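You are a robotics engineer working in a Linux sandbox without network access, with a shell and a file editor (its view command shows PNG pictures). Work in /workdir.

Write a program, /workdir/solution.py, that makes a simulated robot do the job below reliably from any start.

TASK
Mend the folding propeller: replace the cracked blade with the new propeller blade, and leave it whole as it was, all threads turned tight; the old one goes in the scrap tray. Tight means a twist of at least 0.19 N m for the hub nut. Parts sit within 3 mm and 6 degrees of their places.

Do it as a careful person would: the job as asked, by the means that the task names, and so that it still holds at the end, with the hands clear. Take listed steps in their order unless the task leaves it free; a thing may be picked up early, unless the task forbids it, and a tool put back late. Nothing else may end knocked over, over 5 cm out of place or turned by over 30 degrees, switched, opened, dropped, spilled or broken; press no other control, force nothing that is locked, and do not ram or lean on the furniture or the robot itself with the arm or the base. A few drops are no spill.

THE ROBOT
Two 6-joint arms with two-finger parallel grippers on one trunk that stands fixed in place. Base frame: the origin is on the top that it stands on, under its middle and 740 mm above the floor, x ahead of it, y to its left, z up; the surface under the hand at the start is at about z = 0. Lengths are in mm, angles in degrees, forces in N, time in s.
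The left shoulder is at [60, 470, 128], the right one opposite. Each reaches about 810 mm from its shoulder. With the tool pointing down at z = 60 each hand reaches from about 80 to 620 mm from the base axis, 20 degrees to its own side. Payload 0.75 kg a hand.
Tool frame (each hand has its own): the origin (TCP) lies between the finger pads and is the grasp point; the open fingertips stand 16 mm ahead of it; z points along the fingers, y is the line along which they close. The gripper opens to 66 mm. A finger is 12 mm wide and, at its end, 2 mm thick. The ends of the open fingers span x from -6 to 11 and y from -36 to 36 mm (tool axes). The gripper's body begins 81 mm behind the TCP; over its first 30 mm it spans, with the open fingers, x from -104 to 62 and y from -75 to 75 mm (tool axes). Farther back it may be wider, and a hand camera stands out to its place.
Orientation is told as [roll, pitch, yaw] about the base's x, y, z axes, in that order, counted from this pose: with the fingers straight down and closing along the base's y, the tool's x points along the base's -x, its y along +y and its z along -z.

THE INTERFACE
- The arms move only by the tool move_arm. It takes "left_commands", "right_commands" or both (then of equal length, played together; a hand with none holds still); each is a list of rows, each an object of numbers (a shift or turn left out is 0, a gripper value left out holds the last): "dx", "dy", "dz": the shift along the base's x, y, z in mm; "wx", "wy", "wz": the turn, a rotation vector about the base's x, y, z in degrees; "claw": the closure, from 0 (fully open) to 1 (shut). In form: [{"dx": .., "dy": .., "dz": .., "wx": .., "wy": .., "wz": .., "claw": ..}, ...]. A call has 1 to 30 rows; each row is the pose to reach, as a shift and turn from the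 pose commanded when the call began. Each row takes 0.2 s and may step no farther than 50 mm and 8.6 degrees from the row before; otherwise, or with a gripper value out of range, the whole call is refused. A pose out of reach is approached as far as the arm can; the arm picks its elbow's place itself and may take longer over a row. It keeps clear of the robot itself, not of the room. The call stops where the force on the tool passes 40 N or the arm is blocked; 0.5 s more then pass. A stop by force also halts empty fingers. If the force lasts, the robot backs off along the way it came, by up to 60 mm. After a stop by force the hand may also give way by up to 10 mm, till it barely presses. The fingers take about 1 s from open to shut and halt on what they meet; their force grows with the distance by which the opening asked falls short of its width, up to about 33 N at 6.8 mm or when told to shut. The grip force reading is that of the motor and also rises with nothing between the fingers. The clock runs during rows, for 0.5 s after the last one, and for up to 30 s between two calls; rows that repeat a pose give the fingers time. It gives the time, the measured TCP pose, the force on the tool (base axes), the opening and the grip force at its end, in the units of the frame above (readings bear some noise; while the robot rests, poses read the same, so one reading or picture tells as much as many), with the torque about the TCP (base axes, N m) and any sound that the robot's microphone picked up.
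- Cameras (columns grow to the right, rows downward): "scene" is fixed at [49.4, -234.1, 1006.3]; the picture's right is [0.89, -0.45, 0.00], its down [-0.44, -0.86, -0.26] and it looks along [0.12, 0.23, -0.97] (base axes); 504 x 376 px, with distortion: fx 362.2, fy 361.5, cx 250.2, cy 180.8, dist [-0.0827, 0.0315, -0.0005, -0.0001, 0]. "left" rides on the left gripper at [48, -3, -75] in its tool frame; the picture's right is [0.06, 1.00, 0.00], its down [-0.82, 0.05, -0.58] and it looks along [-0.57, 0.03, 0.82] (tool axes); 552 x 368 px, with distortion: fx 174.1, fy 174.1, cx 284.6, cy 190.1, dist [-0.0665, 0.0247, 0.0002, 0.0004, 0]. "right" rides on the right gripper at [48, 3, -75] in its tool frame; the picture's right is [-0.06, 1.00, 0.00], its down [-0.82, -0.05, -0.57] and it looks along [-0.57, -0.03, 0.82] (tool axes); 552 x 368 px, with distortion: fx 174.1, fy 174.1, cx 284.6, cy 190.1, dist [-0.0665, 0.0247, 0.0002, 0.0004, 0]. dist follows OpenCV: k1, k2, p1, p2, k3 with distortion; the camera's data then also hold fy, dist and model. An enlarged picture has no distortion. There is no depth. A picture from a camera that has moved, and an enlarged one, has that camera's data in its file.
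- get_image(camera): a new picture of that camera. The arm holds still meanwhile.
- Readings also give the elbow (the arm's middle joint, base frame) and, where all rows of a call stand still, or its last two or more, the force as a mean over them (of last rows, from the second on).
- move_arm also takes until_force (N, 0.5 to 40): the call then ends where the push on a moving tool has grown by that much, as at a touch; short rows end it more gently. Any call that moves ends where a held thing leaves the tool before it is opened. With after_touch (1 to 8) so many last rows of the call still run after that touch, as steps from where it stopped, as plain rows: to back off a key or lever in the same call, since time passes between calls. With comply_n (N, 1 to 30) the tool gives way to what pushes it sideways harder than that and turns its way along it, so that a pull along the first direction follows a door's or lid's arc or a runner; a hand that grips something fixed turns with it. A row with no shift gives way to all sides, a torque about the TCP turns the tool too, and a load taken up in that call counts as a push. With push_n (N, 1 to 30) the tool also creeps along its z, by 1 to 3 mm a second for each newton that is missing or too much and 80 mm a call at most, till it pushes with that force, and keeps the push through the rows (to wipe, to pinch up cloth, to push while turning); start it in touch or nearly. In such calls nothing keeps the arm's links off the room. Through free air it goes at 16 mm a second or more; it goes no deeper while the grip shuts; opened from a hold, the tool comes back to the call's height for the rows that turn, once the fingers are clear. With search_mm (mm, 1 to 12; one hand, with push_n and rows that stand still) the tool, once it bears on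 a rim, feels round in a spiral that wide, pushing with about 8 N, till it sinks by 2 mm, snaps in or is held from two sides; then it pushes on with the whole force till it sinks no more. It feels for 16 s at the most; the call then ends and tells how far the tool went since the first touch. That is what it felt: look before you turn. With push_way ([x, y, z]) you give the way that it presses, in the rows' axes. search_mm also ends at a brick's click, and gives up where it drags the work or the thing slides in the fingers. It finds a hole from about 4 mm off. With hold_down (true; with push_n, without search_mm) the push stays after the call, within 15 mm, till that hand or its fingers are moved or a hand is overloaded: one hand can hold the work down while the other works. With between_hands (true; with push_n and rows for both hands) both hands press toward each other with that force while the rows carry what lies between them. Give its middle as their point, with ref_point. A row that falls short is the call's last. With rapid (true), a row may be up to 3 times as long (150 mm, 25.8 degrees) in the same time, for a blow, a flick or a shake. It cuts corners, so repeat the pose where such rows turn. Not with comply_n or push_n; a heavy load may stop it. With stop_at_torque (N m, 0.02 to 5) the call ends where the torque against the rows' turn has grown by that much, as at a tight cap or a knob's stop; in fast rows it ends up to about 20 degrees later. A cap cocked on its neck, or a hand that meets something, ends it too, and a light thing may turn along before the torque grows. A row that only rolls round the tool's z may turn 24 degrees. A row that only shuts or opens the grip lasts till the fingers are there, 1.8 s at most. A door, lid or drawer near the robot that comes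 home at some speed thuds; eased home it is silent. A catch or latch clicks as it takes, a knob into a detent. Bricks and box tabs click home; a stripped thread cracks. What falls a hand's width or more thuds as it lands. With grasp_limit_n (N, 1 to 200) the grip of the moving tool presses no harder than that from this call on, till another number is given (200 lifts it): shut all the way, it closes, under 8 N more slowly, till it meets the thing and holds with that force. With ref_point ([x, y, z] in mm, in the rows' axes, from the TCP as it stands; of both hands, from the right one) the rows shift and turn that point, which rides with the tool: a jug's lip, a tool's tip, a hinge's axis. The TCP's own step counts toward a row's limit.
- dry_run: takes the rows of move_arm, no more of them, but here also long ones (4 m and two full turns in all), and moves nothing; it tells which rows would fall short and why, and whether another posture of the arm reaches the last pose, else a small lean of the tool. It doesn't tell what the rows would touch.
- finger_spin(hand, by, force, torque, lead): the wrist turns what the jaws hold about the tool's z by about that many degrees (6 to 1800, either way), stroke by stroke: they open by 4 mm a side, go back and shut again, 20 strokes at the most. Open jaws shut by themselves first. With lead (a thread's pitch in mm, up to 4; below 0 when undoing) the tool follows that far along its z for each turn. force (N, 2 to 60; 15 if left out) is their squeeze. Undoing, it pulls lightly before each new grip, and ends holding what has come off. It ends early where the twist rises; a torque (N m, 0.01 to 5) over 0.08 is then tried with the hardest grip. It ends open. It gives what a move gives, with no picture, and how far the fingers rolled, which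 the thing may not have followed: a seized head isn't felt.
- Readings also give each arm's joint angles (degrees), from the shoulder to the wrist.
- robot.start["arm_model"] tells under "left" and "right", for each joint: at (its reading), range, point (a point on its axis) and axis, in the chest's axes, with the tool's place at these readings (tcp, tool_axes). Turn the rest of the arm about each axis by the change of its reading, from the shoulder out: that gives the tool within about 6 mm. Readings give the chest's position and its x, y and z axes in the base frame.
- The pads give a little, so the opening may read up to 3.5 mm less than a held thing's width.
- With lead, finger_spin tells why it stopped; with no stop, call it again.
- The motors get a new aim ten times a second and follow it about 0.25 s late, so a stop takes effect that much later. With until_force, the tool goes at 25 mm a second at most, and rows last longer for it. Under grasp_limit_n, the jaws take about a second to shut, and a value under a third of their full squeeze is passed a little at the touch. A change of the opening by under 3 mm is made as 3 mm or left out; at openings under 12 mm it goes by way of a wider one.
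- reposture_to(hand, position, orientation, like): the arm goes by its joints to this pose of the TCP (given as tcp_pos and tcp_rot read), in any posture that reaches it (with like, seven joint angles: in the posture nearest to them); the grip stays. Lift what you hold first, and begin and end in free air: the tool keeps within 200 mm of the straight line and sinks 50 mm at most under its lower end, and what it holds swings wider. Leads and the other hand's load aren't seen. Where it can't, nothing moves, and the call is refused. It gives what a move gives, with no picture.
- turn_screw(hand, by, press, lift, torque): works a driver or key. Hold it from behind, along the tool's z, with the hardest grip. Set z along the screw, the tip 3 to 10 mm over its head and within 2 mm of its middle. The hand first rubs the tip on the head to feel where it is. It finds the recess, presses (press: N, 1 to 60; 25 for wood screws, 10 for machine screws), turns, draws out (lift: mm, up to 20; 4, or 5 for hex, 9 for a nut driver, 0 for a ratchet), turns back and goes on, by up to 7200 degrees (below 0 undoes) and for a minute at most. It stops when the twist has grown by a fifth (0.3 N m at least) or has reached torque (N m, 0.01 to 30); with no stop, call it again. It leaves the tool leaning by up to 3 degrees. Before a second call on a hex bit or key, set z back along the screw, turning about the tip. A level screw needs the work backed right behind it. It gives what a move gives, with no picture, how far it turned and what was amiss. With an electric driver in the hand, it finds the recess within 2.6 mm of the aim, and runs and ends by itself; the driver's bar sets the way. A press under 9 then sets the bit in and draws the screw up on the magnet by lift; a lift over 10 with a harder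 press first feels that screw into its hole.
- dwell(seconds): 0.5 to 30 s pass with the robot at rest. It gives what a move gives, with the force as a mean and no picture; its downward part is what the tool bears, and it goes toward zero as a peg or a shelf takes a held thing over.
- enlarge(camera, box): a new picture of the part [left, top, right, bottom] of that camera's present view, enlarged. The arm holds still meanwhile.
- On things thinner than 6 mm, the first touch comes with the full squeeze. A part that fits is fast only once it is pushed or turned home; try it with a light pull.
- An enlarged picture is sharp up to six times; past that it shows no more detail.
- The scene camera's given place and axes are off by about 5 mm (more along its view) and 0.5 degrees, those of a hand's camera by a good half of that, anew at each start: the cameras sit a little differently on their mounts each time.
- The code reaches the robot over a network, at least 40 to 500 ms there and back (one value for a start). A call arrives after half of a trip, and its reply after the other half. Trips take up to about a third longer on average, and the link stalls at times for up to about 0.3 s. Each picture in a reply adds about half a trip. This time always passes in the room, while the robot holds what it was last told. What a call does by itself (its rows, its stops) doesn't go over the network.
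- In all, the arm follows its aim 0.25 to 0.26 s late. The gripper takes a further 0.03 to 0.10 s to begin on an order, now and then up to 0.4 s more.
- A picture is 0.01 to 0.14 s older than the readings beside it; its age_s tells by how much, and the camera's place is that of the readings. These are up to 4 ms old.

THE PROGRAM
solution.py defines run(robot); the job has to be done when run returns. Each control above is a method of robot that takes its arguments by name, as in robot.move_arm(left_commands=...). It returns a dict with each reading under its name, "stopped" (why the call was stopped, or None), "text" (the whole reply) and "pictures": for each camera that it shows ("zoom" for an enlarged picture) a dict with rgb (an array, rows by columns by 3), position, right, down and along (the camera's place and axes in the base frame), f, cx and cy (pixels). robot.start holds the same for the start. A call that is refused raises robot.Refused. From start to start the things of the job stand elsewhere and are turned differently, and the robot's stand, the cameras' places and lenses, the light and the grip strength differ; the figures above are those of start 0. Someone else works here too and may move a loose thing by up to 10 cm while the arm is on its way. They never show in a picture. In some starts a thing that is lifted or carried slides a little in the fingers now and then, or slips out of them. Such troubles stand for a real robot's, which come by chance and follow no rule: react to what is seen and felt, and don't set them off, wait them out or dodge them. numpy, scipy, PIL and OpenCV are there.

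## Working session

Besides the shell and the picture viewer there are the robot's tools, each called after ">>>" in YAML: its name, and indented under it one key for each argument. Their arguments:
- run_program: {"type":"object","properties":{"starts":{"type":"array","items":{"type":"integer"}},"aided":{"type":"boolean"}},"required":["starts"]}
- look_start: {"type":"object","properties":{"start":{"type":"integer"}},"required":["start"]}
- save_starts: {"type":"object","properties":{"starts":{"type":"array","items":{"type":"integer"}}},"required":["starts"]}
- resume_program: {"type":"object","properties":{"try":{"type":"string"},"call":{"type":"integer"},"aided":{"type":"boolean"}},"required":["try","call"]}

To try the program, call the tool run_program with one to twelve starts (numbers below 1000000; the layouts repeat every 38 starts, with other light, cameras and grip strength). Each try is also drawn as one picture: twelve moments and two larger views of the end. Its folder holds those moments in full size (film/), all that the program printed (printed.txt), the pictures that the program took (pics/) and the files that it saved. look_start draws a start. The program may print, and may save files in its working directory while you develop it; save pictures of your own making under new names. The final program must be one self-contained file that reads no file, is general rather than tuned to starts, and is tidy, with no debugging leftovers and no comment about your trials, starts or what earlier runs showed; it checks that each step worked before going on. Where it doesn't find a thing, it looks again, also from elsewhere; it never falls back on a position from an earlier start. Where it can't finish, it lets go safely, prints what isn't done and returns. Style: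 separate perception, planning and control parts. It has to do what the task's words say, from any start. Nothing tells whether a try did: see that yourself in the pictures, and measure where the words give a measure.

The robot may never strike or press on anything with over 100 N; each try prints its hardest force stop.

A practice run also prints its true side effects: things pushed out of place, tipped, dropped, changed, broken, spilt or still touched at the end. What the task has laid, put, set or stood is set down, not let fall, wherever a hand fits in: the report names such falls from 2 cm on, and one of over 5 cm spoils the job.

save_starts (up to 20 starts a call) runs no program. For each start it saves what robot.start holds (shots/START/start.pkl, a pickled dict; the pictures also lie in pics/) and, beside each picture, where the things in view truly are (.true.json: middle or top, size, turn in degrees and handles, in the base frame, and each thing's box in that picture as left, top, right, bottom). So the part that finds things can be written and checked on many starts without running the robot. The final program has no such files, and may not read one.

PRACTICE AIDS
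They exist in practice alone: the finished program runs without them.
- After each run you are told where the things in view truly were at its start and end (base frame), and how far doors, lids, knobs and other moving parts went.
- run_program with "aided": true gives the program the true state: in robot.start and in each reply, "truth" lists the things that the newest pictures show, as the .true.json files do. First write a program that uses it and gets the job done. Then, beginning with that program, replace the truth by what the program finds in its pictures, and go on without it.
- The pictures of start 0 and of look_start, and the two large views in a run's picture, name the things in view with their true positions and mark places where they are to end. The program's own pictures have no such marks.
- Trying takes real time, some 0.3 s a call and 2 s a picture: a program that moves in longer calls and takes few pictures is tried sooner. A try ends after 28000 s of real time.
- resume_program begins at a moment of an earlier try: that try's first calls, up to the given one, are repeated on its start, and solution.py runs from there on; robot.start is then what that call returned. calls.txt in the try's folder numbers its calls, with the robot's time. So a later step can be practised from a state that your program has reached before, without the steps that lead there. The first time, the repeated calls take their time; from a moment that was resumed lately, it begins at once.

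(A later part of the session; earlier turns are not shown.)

```bash
cd /workdir; cat dev/p4_arm.py dev/p5_plan.py
```

```text
# ============================================================================
# Control: the arms
# ============================================================================

JOINT_PLAY = np.array([0.17, 1.1, 0.5, 0.17, 0.3, 0.27])
JOINT_SAG = np.array([0.0, -1.1, -0.4, 0.0, 0.0, 0.0])
JOINT_ERROR = np.array([1.0, 1.5, 1.5, 3.0, 3.0, 3.0])
FULL_OPENING = 66.0
ROW_KEYS = ("dx", "dy", "dz", "wx", "wy", "wz")


class Trouble(Exception):
    """A step did not work."""


class Chain:
    """An arm's kinematics, from the robot's own description."""

    def __init__(self, model, chest):
        self.used = [k for k, axis in enumerate(model["axis"]) if norm(axis) > 0.5]
        self.at = np.array(model["at"])[self.used]
        self.range = np.array(model["range"])[self.used]
        self.points = np.array(model["point"])[self.used] + chest
        self.axes = unit(np.array(model["axis"])[self.used])
        axes = Rotation.from_matrix(np.array(model["tool_axes"]).T).as_matrix()
        self.tool = pose(np.array(model["tcp"]) + chest, axes)
        self.shoulder = self.points[1]

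    def forward(self, joints):
        """The tool's pose and its change for one degree of each joint."""
        link, points, axes = np.eye(4), [], []
        for point, axis, rotation in zip(self.points, self.axes, turn(self.axes * (joints - self.at)[:, None])):
            points.append(carry(link, point))
            axes.append(link[:3, :3] @ axis)
            link = link @ pose(point - rotation @ point, rotation)
        tool, axes = link @ self.tool, np.array(axes)
        return tool, np.vstack([np.radians(np.cross(axes, tool[:3, 3] - points).T), axes.T])

    def solve(self, goal, joints):
        """The joint angles for a pose, from a nearby posture; None where it is out of reach."""
        for _ in range(40):
            tool, slopes = self.forward(joints)
            miss = gap(goal, tool)
            if norm(miss) < 0.003:
                inside = np.all((joints > self.range[:, 0]) & (joints < self.range[:, 1]))
                return joints if inside else None
            step = np.linalg.solve(slopes.T @ slopes + 1e-4 * np.eye(6), slopes.T @ miss)
            joints = joints + step / max(1.0, np.abs(step).max() / 15)
        return None

    def reach(self, goal):
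        """The joint angles for a pose, wherever the arm is now; None where it is out of reach."""
        swing = wrap(bearing(goal[:3, 3] - self.shoulder) - bearing(self.tool[:3, 3] - self.shoulder))
        twist = wrap(yaw_of(goal) - yaw_of(self.tool) - swing)
        return self.solve(goal, wrap(self.at + np.r_[swing * self.axes[0, 2], np.zeros(4), twist * self.axes[5, 2]]))


class Link:
    """The robot and its newest readings."""

    def __init__(self, robot):
        self.robot, self.readings = robot, robot.start
        self.gains = {camera: camera_gain(picture) for camera, picture in robot.start["pictures"].items()}

    def call(self, name, **arguments):
        try:
            reply = getattr(self.robot, name)(**arguments)
        except self.robot.Refused as refusal:
            raise Trouble(f"{name} was refused: {refusal}") from refusal
        if "left_tcp_pos" in reply:
            self.readings = reply
        return reply

    def look(self, camera):
        return View(self.call("get_image", camera=camera)["pictures"][camera], self.gains[camera])

    def look_closer(self, camera, wide, points):
        """An enlarged view of the part of a wide view that holds these points."""
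        spots = wide.pixels(np.asarray(points, float))
        low, high = spots.min(0), spots.max(0)
        half = wide.size / 2 * np.clip(((high - low) / wide.size).max(), 1 / 6, 0.9)
        middle = np.clip((low + high) / 2, half, wide.size - half)
        box = [int(v) for v in (*(middle - half), *(middle + half))]
        view = View(self.call("enlarge", camera=camera, box=box)["pictures"]["zoom"], self.gains[camera])
        view.camera = wide.camera
        return view


class Arm:
    """Moves one hand by its true pose, allowing for the joints' play and for the errors of their readings."""

    def __init__(self, link, side):
        self.link, self.side = link, side
        self.sign = 1 if side == "left" else -1
        self.chain = Chain(link.readings["arm_model"][side], np.array(link.readings["chest position"]))
        self.sag, self.joint_error, self.tool_error = JOINT_SAG, np.zeros(6), np.zeros(6)
        self.aim = self.mount = None

    def reading(self, name):
        return self.link.readings[f"{self.side}_{name}"]

    @property
    def read_pose(self):
        rotation = Rotation.from_euler("xyz", self.reading("tcp_rot"), degrees=True).as_matrix()
        return pose(self.reading("tcp_pos"), rotation @ FINGERS_DOWN)

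    @property
    def joints(self):
        rough = np.array(self.reading("joint angles"))[self.chain.used]
        fine = self.chain.solve(self.read_pose, rough)
        return rough if fine is None else fine

    @property
    def pose(self):
        return stepped(self.chain.forward(self.joints + self.joint_error)[0], self.tool_error)

    @property
    def opening(self):
        return self.reading("gripper_width")

    def set_true_pose(self, true):
        """Takes a measured pose of the tool as the truth, and puts the readings' error down to the joints."""
        joints = self.joints
        tool, slopes = self.chain.forward(joints)
        scale = np.array([2.0, 2.0, 2.0, 0.3, 0.3, 0.3])
        slopes = slopes / scale[:, None]
        self.joint_error = np.linalg.solve(slopes.T @ slopes + np.diag(JOINT_ERROR ** -2.0),
                                           slopes.T @ (gap(true, tool) / scale))
        self.tool_error = gap(true, self.chain.forward(joints + self.joint_error)[0])

    def joints_along(self, poses):
        """The joint readings at which the tool is truly at these poses."""
        joints, path = self.joints + self.joint_error, []
        for goal in poses:
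            joints = self.chain.solve(stepped(goal, -self.tool_error), joints)
            if joints is None:
                raise Trouble(f"the {self.side} hand cannot reach {np.round(goal[:3, 3])}")
            path.append(joints - self.joint_error)
        return path

    def anchor(self):
        """Commands outright the aim that keeps the hand where it is, so that the aim is known from here on."""
        self.aim = self.chain.forward(self.joints + self.sag)[0]
        angles = Rotation.from_matrix(self.aim[:3, :3] @ FINGERS_DOWN).as_euler("xyz", degrees=True)
        self.link.call("reposture_to", hand=self.side, position=self.aim[:3, 3].tolist(),
                       orientation=angles.tolist(), like=self.reading("joint angles"))

    def row(self, aim, opening=None):
        row = dict(zip(ROW_KEYS, map(float, gap(aim, self.aim))))
        return row if opening is None else {**row, "claw": float(1 - min(opening / FULL_OPENING, 1))}

    def send(self, aims, openings=None, **options):
        """Commands these poses, and these openings of the jaws, one a row."""
        rows = [self.row(*step) for step in zip(aims, openings or [None] * len(aims))]
        stopped = self.link.call("move_arm", **{f"{self.side}_commands": rows}, **options)["stopped"]
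        if stopped:
            self.anchor()
            raise Trouble(f"the {self.side} arm was stopped: {stopped}")
        self.aim = aims[-1]

    def play(self, path, free=True):
        """Follows a path of joint readings. Each joint's aim leads it by its play, in the way it has to go.

        A free move, one that touches nothing, also shows how far the joints sag under their aims."""
        start = previous = self.joints
        aimed = self.chain.solve(self.aim, start)
        lead, aims = np.zeros(6) if aimed is None else aimed - start - self.sag, []
        for joints in path:
            limit = np.maximum(JOINT_PLAY, np.abs(lead) * (lead * (joints - previous) >= 0))
            lead = np.clip(lead + (joints - previous) * JOINT_PLAY / 0.04, -limit, limit)
            aims.append(self.chain.forward(joints + self.sag + lead)[0])
            previous = joints
        self.send(aims)
        if free:
            now = self.joints
            lead = lead + previous - now
            slid = (np.abs(now - start) > 0.25) & (np.abs(previous - start) > 0.1) & (lead * (now - start) > 0)
            limit = JOINT_PLAY * np.where(slid, 1.15, 2.0)
            self.sag = self.sag + lead - np.clip(lead, -limit, limit)

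    def move(self, *goals, pace=25.0, free=True):
        """Goes through the poses in straight lines, at pace mm a row, and eases into the last one."""
        poses = line_through([self.pose, *goals], pace, min(6.0, pace / 2))
        poses.insert(-1, stepped(poses[-1], gap(poses[-2], poses[-1]) / 4))
        path = self.joints_along(poses[1:])
        for piece in np.array_split(path, int(np.ceil(len(path) / 30))):
            self.play(piece, free)

    def settle(self, goal, within=0.6, point=(0, 0, 16), angle=0.6, tries=6):
        """Nudges the joints till a point of the tool is where the goal has it. Tells whether it got there."""
        point = pose(point)
        allowed = np.array([within, within, 1.5 * within, angle, angle, angle])
        for attempt in range(tries + 1):
            now = self.pose
            miss = gap(goal @ point, now @ point) / allowed
            if max(norm(miss[:2]), abs(miss[2]), norm(miss[3:5]), abs(miss[5])) < 1:
                return True
            if attempt == tries:
                return False
            joints = self.joints
            slopes = self.chain.forward(joints + self.joint_error)[1]
            slopes[:3] += np.radians(np.cross(slopes[3:].T, now[:3, :3] @ point[:3, 3]).T)
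            self.play([joints + fewest_joints(slopes / allowed[:, None], miss)])

    def slack_aim(self, goal=None):
        """The aim that lies in the middle of the joints' play, with the tool at the goal or where it is."""
        joints = self.joints if goal is None else self.joints_along([goal])[0]
        return self.chain.forward(joints + self.sag)[0]

    def open_to(self, opening):
        self.send([self.aim], [opening])

    def shut(self, force=200):
        self.send([self.aim] * 2, [0.0] * 2, grasp_limit_n=force)

    def look(self):
        view = self.link.look(self.side)
        if self.mount is None:
            self.mount = inverse(self.read_pose) @ view.camera
        view.camera = self.pose @ self.mount
        return view

    def hide_fingers(self, view):
        for edge in finger_edges(max(self.opening, 0.0)):
            spots = view.pixels(carry(view.camera @ inverse(self.mount), edge))
            far = [spots[k] + 900 * unit(spots[k] - spots[j]) for k, j in ((0, 1), (-1, -2))]
            view.hide(np.vstack([spots, far]), margin=1 + view.focal[0] / 300)

    def gauge_camera(self, wide):
        """Measures how the camera sits on the hand, by the fingers in a view."""
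        edges = finger_edges(self.opening)
        tool = wide.camera @ inverse(self.mount)
        views = [wide, self.link.look_closer(self.side, wide, carry(tool, np.vstack(edges)))]
        found = fit([view.within(tool) for view in views], [Contour(edge, "dark", "light", 0.7) for edge in edges],
                    pose(), [3, 3, 3, 0.3, 0.3, 0.3], 8)
        log('mount', gap(found.pose, pose()), found.support, found.count); keep('mount', views[1].within(tool), ([Contour(edge, "dark", "light", 0.7) for edge in edges], found.pose))  #DBG
        if found.support > 0.35:
            self.mount = inverse(found.pose) @ self.mount
            wide.camera = tool @ self.mount
        return found.support > 0.35


def fewest_joints(slopes, miss):
    """A joint step that takes most of the miss away and stirs as few joints as it can: each may stick or jump."""
    scatter = np.sum((slopes * np.array([0.07, 0.15, 0.13, 0.07, 0.09, 0.09])) ** 2, 0)
    best_cost, best = np.inf, None
    for choice in range(1, 64):
        used = [k for k in range(6) if choice >> k & 1]
        step = np.zeros(6)
        step[used] = np.linalg.lstsq(slopes[:, used], miss, rcond=None)[0]
        cost = norm(slopes @ step - miss) ** 2 + 0.5 * scatter[used].sum() + 0.02 * norm(step) ** 2
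        if cost < best_cost:
            best_cost, best = cost, step
    return best



# ============================================================================
# Planning: which hand takes a part and how, by which way, and to where
# ============================================================================

CARRY_HEIGHT, EASY_REACH, MOST_EFFORT = 135.0, 440.0, 15.0
PAD = np.array([3.5, 0.0, 14.0])
HAND_OUTLINE = np.array([(x, side * y, -81.0) for side in (1, -1) for x, y in
                         [(-104, 0), (-98, 35), (-55, 62), (-25, 75), (25, 75), (62, 45), (80, 0)]])


def strain(arm, tool):
    """How near the ends of its joints' ranges an arm is at a pose: 0 at ease, infinite out of reach."""
    joints = arm.chain.reach(tool)
    if joints is None:
        return np.inf
    return max(55 - joints[2], 0) ** 2 / 100 + max(abs(joints[5]) - 120, 0) ** 2 / 200


def effort(arm, tool):
    """The strain at a pose and above it."""
    return (strain(arm, tool) + strain(arm, at_height(tool, CARRY_HEIGHT))) / 2


def within_reach(arm, tool):
    """The pose itself or, near the end of the arm's reach, that pose with the fingers leaning outward."""
    axis = unit(np.cross(tool[:3, 3] - arm.chain.shoulder, Z))
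    for lean in range(0, 31, 3):
        leaning = stepped(tool, np.r_[0, 0, 0, lean * axis])
        joints = arm.chain.reach(leaning)
        if joints is not None and joints[2] > 18:
            return leaning
    return tool


def facing(part, place, yaw):
    """Of the poses in which a part looks the same, the one nearest to this yaw."""
    twist = yaw - yaw_of(place)
    return place @ flat_pose((0, 0, 0), twist - (wrap(twist, part.period) if part.period else 0))


def grips(part):
    """The tool's poses on a part, each with a price. A blade may be taken from either end, and at a slant."""
    upright = tool_pose(part.grip)
    if not part.is_blade:
        return [(0.0, upright)]
    return [(flip / 180 + slant / 5, upright @ pose(PAD, turn(flip * Z) @ turn(-slant * Y)) @ pose(-PAD))
            for flip in (0, 180) for slant in (0, 8, 15)]


def crowding(bench, part, tool):
    """How much room the hand and its open fingers lack round a part on the table."""
    feet = np.array([(0, side * (part.width / 2 + out), 16) for side in (-1, 1) for out in (14, 26)])
    lack = np.maximum(5 - bench.space(carry(tool, feet), part), 0).sum()
    return lack + bench.room.intrusion(carry(tool, HAND_OUTLINE)) / 4


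def plan_grip(arms, bench, part, places):
    """The arm and the grip that most easily take a part and, if they can, bring it to one of the places.

    Also gives the part's pose as that grip counts it. Of equally good arms, the first is chosen."""
    options = []
    for rank, arm in enumerate(arms):
        yaw = yaw_of(bench.stand) + arm.home_yaw
        for twist in (0,) if part.mounted or part.is_blade else (0, 45, -45, 90, -90, 180):
            start = facing(part, part.pose, yaw + twist)
            for price, grip in grips(part):
                price += 0 if part.is_blade else 3 * rank + abs(twist) / 15
                price += effort(arm, start @ grip) + (0 if part.mounted else crowding(bench, part, start @ grip))
                price += min([MOST_EFFORT] + [effort(arm, facing(part, place, yaw) @ grip) for place in places])
                options.append((price, arm, grip, start))
    price, arm, grip, start = min(options, key=lambda option: option[0])
    log('grip', part.name, arm.side, six(grip), six(start), price)  #DBG
    if np.isinf(price):
        raise Trouble(f"no hand can reach the {part.name}")
    return arm, grip, start


def plan_route(arm, room, start, goal, load):
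    """The price and the waypoints of the clearest level way between two poses; load is in the tool's frame."""
    first, last = arm.chain.reach(start), arm.chain.reach(goal)
    if first is None or last is None:
        return np.inf, [goal]
    midway = arm.chain.forward((first + last) / 2)[0][:3, :3]
    if norm(gap(goal, start)[3:]) < 120:
        midway = stepped(start, gap(goal, start) / 2)[:3, :3]
    a, b = start[:3, 3], goal[:3, 3]
    outline, options = np.vstack([HAND_OUTLINE, load]), []
    for corner in ((a + b) / 2, np.r_[a[0], b[1:]], np.r_[b[0], a[1], b[2]]):
        for route in ([pose(corner, midway), goal],
                      [pose(a, midway), pose(a, goal[:3, :3]), pose(corner, goal[:3, :3]), goal],
                      [pose(corner, start[:3, :3]), pose(b, start[:3, :3]), pose(b, midway), goal]):
            line = line_through([start, *route], 20, 8)
            price = len(line) / 10 + room.intrusion(np.vstack([carry(tool, outline) for tool in line]))
            options.append((price + max(strain(arm, tool) for tool in [*line[::4], *route]), route))
    return min(options, key=lambda option: option[0])


def plan_parking(arm, taker, bench):
    """A pose for an arm's load on the bare table: near the stand, clear of the rest, and easy for the taker to reach."""
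    part, grip = arm.load, inverse(arm.held)
    yaw = yaw_of(tool_pose((0, 0, 0), arm.home_yaw) @ arm.held)
    spine = np.outer(np.linspace(*np.sort(part.points[:, 0])[[0, -1]] + (13, -13), 7), X)
    parked = [other.pose[:2, 3] for other in bench.others(part) if not other.mounted]
    options = []
    for x in (*range(-150, -80, 15), *range(90, 220, 15)):
        for y in range(-240, 241, 20):
            place = bench.stand @ flat_pose((x, y, 0), yaw)
            space = bench.space(carry(place, spine), part).min()
            if space > 35 and all(norm(place[:2, 3] - other) > 78 for other in parked):
                swept = np.vstack([carry(tool, HAND_OUTLINE) for tool in line_through([arm.pose, place @ grip], 20, 8)])
                stretch = max(norm(gap(place, pose(taker.chain.shoulder))[:2]) - EASY_REACH, 0)
                price = np.hypot(x, y) / 20 + max(48 - space, 0) / 2 + stretch / 10 + bench.room.intrusion(swept)
                options.append((price, place))
    options = [(price + effort(arm, place @ grip), place) for price, place in options]
    price, place = min(options, key=lambda option: option[0], default=(np.inf, None))
    if np.isinf(price):
        raise Trouble(f"there is no room to put the {part.name} down")
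    log('parking', part.name, six(inverse(bench.stand) @ place), six(place)[:2], price)  #DBG
    return place


def tray_places(tray):
    """The two poses in which a blade lies along the middle of the tray."""
    return [tray @ flat_pose(TRAY_FLOOR * Z, yaw) @ pose(-BLADE_MIDDLE * X) for yaw in (0, 180)]
```

```bash
cd /workdir; cat dev/p6_skills.py; cat dev/t4.py dev/lib.py dev/replay.py
```

```text
# ============================================================================
# Control: what a hand can do
# ============================================================================

HUB_OUTLINE = lathe([(33, 38), (14, 85)])
FINGERTIPS = np.array([(-1.2, 0, 16), (9.0, 0, 16)])
STROKE = 143.0
DOUBLE_STROKE_LEAD = 2 * STROKE / 360 * THREAD_PITCH
# Twists as the wrist reads them, in N m; its own friction adds about 0.05.
SNUG_TWIST, ENOUGH_TWIST, FULL_TWIST = 0.16, 0.29, 0.34


class Hand(Arm):
    """An arm with its camera at the bench. 'load' is the part that it holds, 'held' that part's pose in the tool."""

    def __init__(self, link, side, bench):
        super().__init__(link, side)
        self.bench, self.load, self.held = bench, None, None
        self.home_yaw = -90.0 * self.sign
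        self.rest_pose = tool_pose((330, 470 * self.sign, 270))

    # --- Seeing ---

    def see(self, *close):
        """A wide view, and an enlarged one of each set of points."""
        wide = self.look()
        views = [wide] + [self.link.look_closer(self.side, wide, points) for points in close]
        for view in views:
            self.hide_fingers(view)
        return views

    def past_load(self, view):
        for body in self.load.bodies if self.load else []:
            view = view.without(carry(self.load_pose, body))
        return view

    def take_bearing(self, views, guess=None):
        """Corrects the hand's pose, and the views' cameras, by the stand's landmarks."""
        stand, shape = self.bench.stand, self.bench.landmarks()
        clear = [self.past_load(view) for view in views]
        near, far = ([3, 3, 3, 1, 1, 1], 5), ([15, 15, 15, 4, 4, 4], 14)
        for spread, reach in (near, far) if guess is None else (far,):
            found = fit(clear, shape, stand if guess is None else guess, spread, reach)
            log('bearing', gap(stand @ inverse(found.pose) @ self.pose, self.pose), found.support, found.count, found.doubt); keep('bearing', clear[-1], (shape, found.pose))  #DBG
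            if found.count > 70 and found.support > 0.3:
                correction = stand @ inverse(found.pose)
                self.set_true_pose(correction @ self.pose)
                for view in views:
                    view.camera = correction @ view.camera
                return
        raise Trouble(f"the {self.side} hand does not see the stand")

    @property
    def load_pose(self):
        return self.pose @ self.held

    def has_grip(self):
        return -4.0 < self.opening - self.load.width < 3.0

    def check_grip(self):
        if not self.has_grip():
            raise Trouble(f"the {self.load.name} is not in the fingers")

    def measure_load(self, views):
        """Measures how the part lies in the fingers. A turn in them counts only where it is plainly seen."""
        self.check_grip()
        views = [view.within(self.pose) for view in views]
        found = self.load.fit(views, self.held, [3, 1, 3, 1, 4 if self.load.period else 1.5, 1], 5)
        if found.doubt[4] > max(0.45, abs(gap(found.pose, self.held)[4]) / 5):
            log('   unsure', gap(found.pose, self.held), found.support, found.doubt[4])  #DBG
            found = self.load.fit(views, self.held, [3, 1, 3, 0.3, 0.3, 0.3], 5)
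        log('load', self.load.name, six(found.pose), gap(found.pose, self.held), found.support, found.count, found.doubt); keep('load', views[-1], (self.load.shape, found.pose)); truth(self.load.name)  #DBG
        if found.support < 0.2:
            raise Trouble(f"the {self.load.name} is not seen in the fingers")
        self.held = found.pose

    def load_outline(self):
        return carry(self.load_pose, self.load.bodies[0])

    def study_hub(self):
        """Takes a close bearing at the hub, and measures the load if there is one."""
        outline = carry(self.bench.stand, HUB_OUTLINE)
        views = self.see(np.vstack([outline, self.load_outline()]) if self.load else outline)
        if self.load:
            self.measure_load(views)
        self.take_bearing(views)
        return views

    def measure_seat(self, part, views, *heights):
        """A part's pose on the stand, if it is on its pin or shaft near one of these heights; else None."""
        seat = self.bench.stand @ part.seat
        fits = [part.fit(views, at_height(seat, height), [0.3, 0.3, 4, 0.7, 0.7, 2], 5) for height in heights]
        found = max(fits, key=lambda found: found.count)
        log('seat', part.name, heights, gap(found.pose, at_height(seat, 0)), found.support, found.count); keep('seat', views[-1], (part.shape, found.pose))  #DBG
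        return found.pose if found.support > 0.2 and norm(gap(found.pose, seat)[:2]) < 2.5 else None

    def spot(self, part):
        """Finds a part below the hand, near where it was. Tells whether it has kept its place."""
        part.lost = True
        found = self.bench.find(self.see()[0], part, part.pose[:3, 3], 170 if part.is_blade else 130, part.fallen)
        if found is None:
            raise Trouble(f"the {part.name} is not where it was")
        was, part.pose, part.lost = part.pose, facing(part, found, yaw_of(part.pose)), False
        return norm(gap(part.pose, was)[:2]) < 20 and norm(gap(part.pose, was)[3:]) < 15

    def look_over(self, part):
        self.open_to(FULL_OPENING)
        middle = carry(part.pose, part.points.mean(0))
        self.travel(within_reach(self, tool_pose((*middle[:2], CARRY_HEIGHT + 20), self.home_yaw)))
        self.spot(part)

    def look_on_stand(self, part):
        """Tells whether a part is on its pin or shaft, and notes how high."""
        self.open_to(FULL_OPENING)
        self.travel(within_reach(self, self.over_stand(0, part.seat[1, 3], CARRY_HEIGHT + 10)))
        self.take_bearing(self.see())
        views = self.study_hub()
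        place = self.measure_seat(part, views, *np.arange(part.seat[2, 3], part.mouth, 6.0))
        if place is None or place[2, 3] > part.mouth:
            return False
        if part.period:
            miss = gap(part.fit(views, place, [4, 4, 8, 8, 8, 4], 10).pose, self.bench.stand @ part.seat)
            log('on stand', miss)  #DBG
            if norm(miss[:2]) > 2.5 or norm(miss[3:]) > 4:
                return False
        self.bench.mount(part, max(place[2, 3], part.seat[2, 3]))
        return True

    # --- Going about ---

    def travel(self, goal, height=CARRY_HEIGHT):
        """Rises clear of the things on the table, goes over the goal by the clearest way, and sinks to it."""
        start = self.pose
        if norm(gap(goal, start)[:2]) < 15 and norm(gap(goal, start)[3:]) < 20:
            return self.move(goal, pace=12)
        ends = [within_reach(self, at_height(p, max(p[2, 3], height))) for p in (start, goal)]
        route = plan_route(self, self.bench.room, *ends, self.load_points())[1] if self.bench.room else ends[1:]
        self.move(ends[0], *route, goal)

    def load_points(self):
        return carry(self.held, self.load.points[::6]) if self.load else np.zeros((0, 3))

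    def retire(self):
        if norm(gap(self.rest_pose, self.pose)[:3]) > 40:
            self.travel(self.rest_pose)

    def over_stand(self, x, y, z):
        return self.bench.stand @ tool_pose((x, y, z), self.home_yaw)

    def come_free(self):
        """After a trouble: keeps a load that is free and firmly held, else opens; then rises straight up."""
        self.anchor()
        part = self.load
        if part and (part.mounted or not self.has_grip()):
            self.load, part.lost, part.fallen = None, True, True
            part.pose = self.pose @ self.held
        if not self.load and self.opening < FULL_OPENING - 4:
            self.open_to(max(self.opening, part.width if part else 0) + 14)
        if self.pose[2, 3] < CARRY_HEIGHT - 5:
            self.move(within_reach(self, at_height(self.pose, CARRY_HEIGHT)), pace=4, free=False)

    # --- Taking and leaving ---

    def grasp(self, part, grip):
        """Comes down on a part from close above and shuts the fingers on it."""
        goal = part.pose @ grip
        self.move(shifted(goal, 12 * Z), pace=10)
        self.settle(shifted(goal, 12 * Z), 1.5, angle=1.0, tries=2)
        self.move(goal, pace=4)
        self.settle(goal, 1.0, angle=1.0, tries=4)
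        self.close_on(part)

    def close_on(self, part):
        self.send([self.slack_aim()])
        self.load, self.held = part, inverse(self.pose) @ part.pose
        self.shut()
        self.held = inverse(self.pose) @ part.pose
        self.held[1, 3] = 0.0
        st(self, 'shut on ' + part.name)  #DBG
        self.check_grip()

    def release(self):
        """Opens the fingers round the load, and notes where it was left."""
        part = self.load
        part.pose, self.load = self.load_pose, None
        self.send([self.slack_aim()])
        self.open_to(part.width + 16)
        self.move(shifted(self.pose, 35 * Z), pace=8)

    def take_from_stand(self, part, grip):
        self.open_to(part.width + 18)
        above = shifted(part.pose @ grip, 32 * Z)
        self.travel(at_height(above, max(above[2, 3], CARRY_HEIGHT)))
        self.take_bearing(self.see())
        self.move(above, pace=12)
        self.study_hub()
        self.grasp(part, grip)
        self.lift_off()

    def lift_off(self):
        """Draws the load straight up, off its pin or shaft."""
        part = self.load
        self.move(shifted(self.pose, (part.tip + 9 - self.load_pose[2, 3]) * Z), pace=3, free=False)
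        st(self, 'lifted')  #DBG
        part.mounted = False
        self.study_hub()
        if self.load_pose[2, 3] < part.tip - 2:
            raise Trouble(f"the {part.name} did not come off")

    def take_from_table(self, part, grip):
        """Takes a loose part, unless it turns out to lie elsewhere; then it only notes the new place."""
        self.open_to(FULL_OPENING)
        self.travel(shifted(part.pose @ grip, 65 * Z))
        if not self.spot(part):
            return
        part.lost = True
        self.open_to(part.width + 20)
        self.move(shifted(part.pose @ grip, 30 * Z), pace=10)
        views = self.see(carry(part.pose, 1.6 * part.bodies[0]))
        found = part.fit(views, part.pose, [5, 5, 6, 6, 6, 4] if part.fallen else [4, 4, 3, 1.5, 1.5, 3], 7)
        log('close', part.name, six(found.pose), gap(found.pose, part.pose), found.support, found.count, found.doubt); keep('close', views[-1], (part.shape, found.pose))  #DBG
        if found.support < 0.4:
            raise Trouble(f"the {part.name} is not where it was")
        part.pose = found.pose
        self.grasp(part, grip)
        part.lost = part.fallen = False
        self.move(shifted(self.pose, 20 * Z), pace=5, free=False)
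        self.measure_load(self.see(self.load_outline()))

    def can_bring(self, places):
        return any(effort(self, place @ inverse(self.held)) < MOST_EFFORT for place in places)

    def put_down(self, place):
        """Lowers the load till it, or else the fingertips, rest on what is under this pose."""
        self.travel(shifted(place, 25 * Z) @ inverse(self.held))
        self.measure_load(self.see(self.load_outline()))
        goal = place @ inverse(self.held)
        goal = shifted(goal, max(place[2, 3] - carry(goal, FINGERTIPS)[:, 2].min(), 0) * Z)
        self.move(shifted(goal, 6 * Z), pace=8)
        self.move(shifted(goal, -2.5 * Z), pace=2.5, free=False)
        st(self, 'down')  #DBG
        self.check_grip()
        self.release()

    def spot_tray(self):
        """Carries the blade to beside the tray, where it does not hide it. Tells where the tray is, or None."""
        start, tray = at_height(self.pose, CARRY_HEIGHT), self.bench.tray
        goals = [at_height(place @ pose((-55, side, 0)) @ inverse(self.held), CARRY_HEIGHT)
                 for place in tray_places(tray) if self.can_bring([place]) for side in (-70, 70)]
        if not goals:
            raise Trouble("the scrap tray is out of reach")
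        self.travel(min(goals, key=lambda goal: plan_route(self, self.bench.room, start, goal, self.load_points())[0]))
        return find_tray(self.past_load(self.see()[0]), tray[:3, 3], 130)

    # --- Fitting ---

    def holding_at(self, height, offset=(0, 0)):
        """The tool's pose that has the load over its seat, with its underside at this height."""
        seat = shifted(at_height(self.load.seat, height), (*offset, 0))
        return self.bench.stand @ seat @ inverse(self.held)

    def load_miss(self, height, offset=(0, 0)):
        return gap(self.holding_at(height, offset) @ self.held, self.load_pose)

    def line_up(self, height, offset):
        for _ in range(4):
            self.settle(self.holding_at(height, offset), 0.4, self.held[:3, 3], 0.8)
            self.study_hub()
            miss = self.load_miss(height, offset)
            log('line up', miss)  #DBG
            if norm(miss[:2]) < (0.9 if self.load.is_blade else 0.6) and abs(miss[2]) < 2 and norm(miss[3:]) < 2:
                return

    def slide_on(self):
        """Brings the load over its pin or shaft, and some millimetres down it."""
        part = self.load
        self.travel(self.holding_at(SHAFT_TOP + 14))
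        self.study_hub()
        for height in np.arange(part.mouth + 6, SHAFT_TOP + 8, 14.0)[:2][::-1]:
            self.move(self.holding_at(height), pace=6)
            self.study_hub()
        for offset in [(0, 0), (0, 0), (0, 1), (0, -1), (1, 0), (-1, 0)]:
            self.move(self.holding_at(part.mouth + 3, offset), pace=2)
            self.line_up(part.mouth + 3, offset)
            self.move(self.holding_at(part.mouth - 5.5, offset), pace=1.2, free=False)
            self.study_hub()
            miss = self.load_miss(part.mouth)
            st(self, 'slid'); log('   miss', miss)  #DBG
            if miss[2] > 2.2 and norm(miss[:2]) < 3:
                return
            self.move(self.holding_at(part.mouth + 4), pace=2, free=False)
        raise Trouble(f"the {part.name} does not go on")

    def press_home(self, height, most):
        """Pushes the load down to this height, aiming up to 'most' mm beyond it."""
        for beyond in np.arange(2, most + 1, 3):
            self.move(self.holding_at(height - beyond), pace=2, free=False)
            st(self, 'pressed'); log('   miss', self.load_miss(height))  #DBG
            self.check_grip()
            if self.load_pose[2, 3] < height + 1.2 and (most < 10 or self.link.readings.get("heard")):
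                return
        if self.load_pose[2, 3] > height + 2.5:
            raise Trouble(f"the {self.load.name} does not go down to its seat")

    def check_seat(self, part, height, slack):
        """Makes sure that a part that was let go sits at this height, within the slack, and points the right way."""
        part.lost = True
        place = self.measure_seat(part, self.study_hub(), height)
        if place is None or abs(place[2, 3] - height) > slack or abs(gap(place, self.bench.stand @ part.seat)[5]) > 4:
            raise Trouble(f"the {part.name} is not on its seat")
        self.bench.mount(part, height)
        part.lost = False

    # --- Turning the nut ---

    def nut_grip(self, rise=0.0):
        return self.over_stand(0, 0, self.nut_height + self.bench.nut.grip[2] + rise)

    @property
    def nut_height(self):
        return self.bench.nut.pose[2, 3]

    def rolled(self, aim, angle):
        """An aim with the wrist rolled this far, in the way in which it has room."""
        return aim @ flat_pose((0, 0, 0), -self.sign * angle)

    def straddle_nut(self):
        """Puts the open fingers round the nut, on its axis."""
        self.open_to(self.bench.nut.width + 18)
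        self.travel(self.nut_grip(30))
        self.study_hub()
        self.move(self.nut_grip(1), pace=5)
        self.follow_nut(0.0)

    def follow_nut(self, rise):
        """Measures the nut's height, which has changed by about this much, and brings the fingers level with it."""
        nut = self.bench.nut
        place = self.measure_seat(nut, self.study_hub(), np.clip(self.nut_height + rise, NUT_SEAT, THREAD_START))
        if place is None:
            raise Trouble("the hub nut is not seen on the shaft")
        self.bench.mount(nut, place[2, 3])
        self.settle(self.nut_grip(), 2.0, angle=1.2, tries=3)

    def spin_nut(self, way):
        """Two quick strokes on the nut; way is +1 to undo it, -1 to run it down. Tells how far it rose."""
        start, opened = self.nut_height, self.bench.nut.width + 10
        aim = self.slack_aim(self.nut_grip(way * DOUBLE_STROKE_LEAD / 2))
        self.send([aim])
        out = [self.rolled(aim, STROKE * k / 6) for k in range(7)]
        shut_out = way == self.sign
        aims = out + out[::-1] if shut_out else out[1:] + out[::-1] + out[:1]
        openings = [0.0] * 7 + [opened] * 7 if shut_out else [opened] * 6 + [0.0] * 7 + [opened]
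        self.send(aims * 2, openings * 2)
        st(self, 'strokes')  #DBG
        self.follow_nut(way * DOUBLE_STROKE_LEAD)
        return self.nut_height - start

    def twist_nut(self):
        """One slow clockwise stroke, which ends once the nut is tight. Tells the hardest twist that it held."""
        opened, aim = self.bench.nut.width + 10, self.slack_aim(self.nut_grip())
        start, end = (STROKE, 0.0) if self.sign > 0 else (0.0, STROKE)
        self.send([aim] + [self.rolled(aim, start * k / 6) for k in range(1, 7)], [opened] * 7)
        self.shut()
        angle, twists = start, [0.0, 0.0]
        while angle != end and min(twists[-2:]) < FULL_TWIST:
            step = 14.0 if max(twists[-2:]) < SNUG_TWIST else 4.0 if twists[-1] < FULL_TWIST else 1.0
            angle += np.clip(end - angle, -step, step)
            self.send([self.rolled(aim, angle)] * 2)
            twists.append(self.reading("torque")[2])
            if max(twists) > ENOUGH_TWIST and max(twists[-3:]) < max(twists) - 0.05:
                break
        log('twists', np.array(twists), 'w', self.opening)  #DBG
        self.open_to(opened)
        self.send([self.rolled(aim, angle * k / 6) for k in range(5, -1, -1)])
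        self.follow_nut(-abs(angle - start) / 360 * THREAD_PITCH)
        return max(map(min, zip(twists, twists[1:])))

    def unscrew(self):
        self.straddle_nut()
        for _ in range(14):
            if self.spin_nut(1) < DOUBLE_STROKE_LEAD / 2 and self.nut_height > THREAD_START - 1.2:
                return
        raise Trouble("the hub nut does not come loose")

    def screw_tight(self):
        self.straddle_nut()
        for _ in range(14):
            if self.nut_height < NUT_SEAT + 1.1:
                break
            self.spin_nut(-1)
        else:
            raise Trouble("the hub nut does not run down")
        for _ in range(6):
            if self.twist_nut() > ENOUGH_TWIST and self.nut_height < NUT_SEAT + 1.0:
                return
        raise Trouble("the hub nut does not come tight")
exec(open('/workdir/dev/lib.py').read())
from multiprocessing import Pool
def truth(*a): pass
cv2.setNumThreads(1)
def one(k):
    s,T=shot(k); pic=s['pictures']['scene']; v=View(pic,camera_gain(pic)); out=[k,v.camera[:3,3].round()]
    seats=[blade_seat(1), blade_seat(-1)]
    b=Bench(); st=find_stand(v,seats,*WORK_AREA,np.arange(-88,90,4.0))
    hub=T.get('spinner') or T.get('clamp bar')
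    bad=False
    if st is None: out.append('NOSTAND'); bad=True; st=flat_pose((*hub['centre'][:2],0))
    else:
        b.stand=st
        for p,q in zip((b.good,b.cracked),seats): p.seat=q; b.mount(p)
        f=fit([v],b.landmarks(),st,[10,10,3,.5,.5,4],8)
        if f.support>0.3: st=f.pose
        e=np.r_[st[:2,3]-hub['centre'][:2],yaw_of(st),f.support]; out+=['stand',e]; bad|=norm(e[:2])>22 or abs(e[2])>4
    b.stand=st
    for p,q in zip((b.good,b.cracked),seats): p.seat=q; b.mount(p)
    p=find_tray(v,*WORK_AREA); t=T.get('scrap tray')
    if p is None: out.append('NOTRAY'); bad=True
    elif t: e=np.r_[p[:2,3]-t['centre'][:2],wrap(yaw_of(p)-t['yaw']-90,180)]; out+=['tray',e]; bad|=norm(e[:2])>25
    p=b.find(v,b.new,*WORK_AREA); t=T.get('new')
    if p is None: out.append('NONEW'); bad=True
    elif t: e=np.r_[carry(p,[77,0,4])-t['centre'],wrap(yaw_of(p)-t['yaw'])]; out+=['new',e]; bad|=norm(e[:2])>25 or abs(e[3])>10
    return bad,out
with Pool(8) as P:
    R=P.map(one,sorted(map(int,os.listdir('/workdir/shots'))))
for bad,o in R:
    if bad or o[1][2]<600: print('BAD' if bad else '   ',*o)
print(len(R))
import sys,pickle,glob,os,json
for f in sorted(os.path.basename(f) for f in glob.glob('/workdir/dev/p[0-9]*.py')): exec(compile(open(f'/workdir/dev/{f}').read(),f,'exec'))
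np.set_printoptions(precision=2, suppress=True, linewidth=190)
def six(p):
    R=p[:3,:3]
    if R[2,2]<0: R=R@FINGERS_DOWN
    return np.r_[p[:3,3],Rotation.from_matrix(R).as_euler('xyz',degrees=True)]
def vload(f):
    d,ps=pickle.load(open(f,'rb')); v=View.__new__(View); v.__dict__=d; v.image=v.image.astype(np.float32); return v,ps
def draw(view,items,out=None,s=1):
    im=np.clip(view.image,0,255).astype(np.uint8)[:,:,::-1].copy()
    im=cv2.resize(im,None,fx=s,fy=s,interpolation=cv2.INTER_CUBIC)
    for shape,place in items:
        for c in shape:
            pts=c.outline(carry(inverse(place),view.camera[:3,3]))[0]
            if len(pts):
                for u in view.pixels(carry(place,pts)):
                    if abs(u).max()<2000: cv2.circle(im,tuple(np.round(((u+.5)*s-.5)*8).astype(int)),6,(255,0,255),-1,cv2.LINE_AA,3)
    if out: cv2.imwrite(out,im)
    return im
def back(view,px,z):
    p=cv2.undistortPoints(np.array(px,float).reshape(-1,1,2),np.array([[view.focal[0],0,view.centre[0]],[0,view.focal[1],view.centre[1]],[0,0,1]]),view.dist)[:,0]
    d=np.c_[p,np.ones(len(p))]@view.camera[:3,:3].T; o=view.camera[:3,3]
    return o+d*((z-o[2])/d[:,2])[:,None]

VERB=[False]
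def log(*a):
    if VERB[0]: print(*a)
def keep(*a): pass
def shot(k):
    s=pickle.load(open(f'/workdir/shots/{k}/start.pkl','rb')); T={}
    for f in glob.glob(f'/workdir/shots/{k}/**/*.true.json',recursive=True):
        J=json.load(open(f)); J=J if isinstance(J,list) else J.get('things',J)
        for t in J:
            if 'centre' in t:
                n=t['name']
                if n=='propeller blade': n='new' if t['centre'][2]<40 else 'good'
                T[n]=t
    return s,T
# usage: replay.py RUN upto [solution] [hookfile]
import sys,os
os.makedirs('/tmp/rp',exist_ok=True); os.chdir('/tmp/rp')
RUN,N=sys.argv[1],int(sys.argv[2])
src=sys.argv[3] if len(sys.argv)>3 and sys.argv[3]!='-' else f'/workdir/runs/{RUN}/solution.py'
exec(compile(open(src).read(),src,'exec'))
REPLAY=(RUN,N); KEEP=False
class End(BaseException): pass
class Stub:
    class Refused(Exception): pass
    start=None
    def __getattr__(s,n):
        def f(**k): raise End()
        return f
def done(): pass
if len(sys.argv)>4: exec(open(sys.argv[4]).read())
try: run(Stub())
except End: pass
```

```bash
cd /workdir; ls runs | tail -40 | tr '\n' ' '; head -30 runs/026_start76/log.txt; head -20 runs/026_start51/log.txt; cat dev/pic.py
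```

```text
019_start3 019_start34 019_start8 020_start8 021_start0 021_start1 021_start10 021_start2 021_start28 021_start3 021_start33 021_start34 021_start5 021_start6 021_start7 021_start9 022_start1 022_start11 022_start12 022_start13 022_start14 022_start15 022_start16 022_start17 022_start18 022_start19 022_start2 022_start7 026_start18 026_start41 026_start43 026_start51 026_start58 026_start63 026_start65 026_start67 026_start75 026_start76 026_start83 026_start87 #0 ===== look the propeller over 0.00
#11 find stand 0.41 [220. -50.  45.   0.   0.   0.]
#13 find stand 0.45 [225. 200.  45.   0.   0.  -4.]
#13 scene fit [220.06 168.59   2.61  -0.14  -0.15  -0.16] 0.24
#14 TROUBLE the right hand cannot reach [220. 130. 185.] 23.60
#14    truth propeller blade [175.0, 293.0, 28.0] 37.00 0
#14    truth propeller blade [215.0, 53.0, 49.0] 90.00 0
#14    truth clamp bar [215.0, -50.0, 57.0] -90.00 0
#14    truth spinner [215.0, -50.0, 85.0] -90.00 0
#14    truth cracked blade [215.0, -153.0, 49.0] -90.00 0
#14    truth field case [570.0, -480.0, 38.0] -90.00 0
#14    truth parts bin [550.0, 460.0, 30.0] -90.00 0
#14    truth blade rest [173.0, 292.0, 12.0] -53.00 0
#14    truth scrap tray [170.0, -275.0, 14.0] -95.00 0
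#14    truth parts bin [550.0, 290.0, 30.0] -90.00 0
#25 find stand 0.41 [220.  -47.5  45.    0.    0.    0. ]
#27 find stand 0.45 [225. 200.  45.   0.   0.  -4.]
#27 scene fit [220.05 168.64   2.61  -0.14  -0.15  -0.16] 0.19
#28 TROUBLE the right hand cannot reach [220. 130. 185.] 40.60
#28    truth propeller blade [175.0, 293.0, 28.0] 37.00 0
#28    truth propeller blade [215.0, 53.0, 49.0] 90.00 0
#28    truth clamp bar [215.0, -50.0, 57.0] -90.00 0
#28    truth spinner [215.0, -50.0, 85.0] -90.00 0
#28    truth cracked blade [215.0, -153.0, 49.0] -90.00 0
#28    truth parts bin [550.0, 460.0, 30.0] -90.00 0
#28    truth field case [570.0, -480.0, 38.0] -90.00 0
#28    truth blade rest [173.0, 292.0, 12.0] -53.00 0
#28    truth scrap tray [170.0, -275.0, 14.0] -95.00 0
#28    truth parts bin [550.0, 290.0, 30.0] -90.00 0
#39 find stand 0.41 [220.  -47.5  45.    0.    0.    0. ]
#0 ===== look the propeller over 0.00
#11 find stand 0.36 [177.5  -7.5  45.    0.    0.    0. ]
#13 find stand 0.52 [192.5  10.   45.    0.    0.    0. ]
#13 scene fit [181.52  12.2   -2.24  -0.02  -0.01  -0.49] 0.24
#17 mount [-1.07  3.32  6.44 -0.15 -0.54  0.12] 0.98 318
#17 find stand 0.67 [170. -15.  45.   0.   0.  -4.]
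#17 bearing [24.54 13.69  0.    1.28 -0.04  3.2 ] 0.67 642 [0.09 0.12 0.3  0.16 0.18 0.05]
#17 bearing [ 0.01  0.01  0.   -0.    0.    0.  ] 0.67 642 [0.09 0.12 0.3  0.16 0.17 0.05]
#18 blemish 0 0.00
#19 blemish 1 0.10
#23 mount [-2.05  2.31  0.76  0.34 -0.12 -0.2 ] 0.96 308
#23 find stand 0.56 [182.5  10.   45.    0.    0.   -2. ]
#23 bearing [20.82 13.38  1.93 -2.05  5.93  2.43] 0.63 622 [0.09 0.19 0.34 0.19 0.18 0.05]
#23 bearing [ 0.05  0.03 -0.01 -0.01  0.02  0.  ] 0.63 622 [0.09 0.19 0.33 0.18 0.18 0.05]
#24 blemish 0 0.00
#25 blemish 1 0.21
#25 ===== take the spinner off 38.80
#25 grip spinner left [ 2.5  0.  26.   0.   0.   0. ] [192.5  10.   62.    0.    0.  -90. ] 15.00
#28 bearing [-4.78  2.86 -1.32 -0.24  0.09  0.19] 0.66 545 [0.07 0.16 0.27 0.15 0.12 0.05]
#31 bearing [-0.53 -0.08 -0.49 -0.26 -0.15  0.01] 0.64 789 [0.03 0.1  0.11 0.13 0.06 0.04]
import pickle,sys,cv2,numpy as np
out=[]
for a in sys.argv[1:]:
    D,n=a.split(':'); R=pickle.load(open(f'/workdir/runs/{D}/rec.pkl','rb'))
    for n in n.split(','):
        for k,v in R[int(n)][2]['pictures'].items():
            im=cv2.imdecode(np.frombuffer(v['rgb'],np.uint8),1)[:,:,::-1]; c=np.zeros((376,560,3),np.uint8); c[:im.shape[0],:im.shape[1]]=im[:376,:560]
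            cv2.putText(c,f'{D} {n} {k}',(3,14),0,0.5,(0,255,255),1); out.append(c)
while len(out)%3: out.append(np.zeros_like(out[0]))
cv2.imwrite('/tmp/m.png',np.vstack([np.hstack(out[i:i+3]) for i in range(0,len(out),3)]))
```

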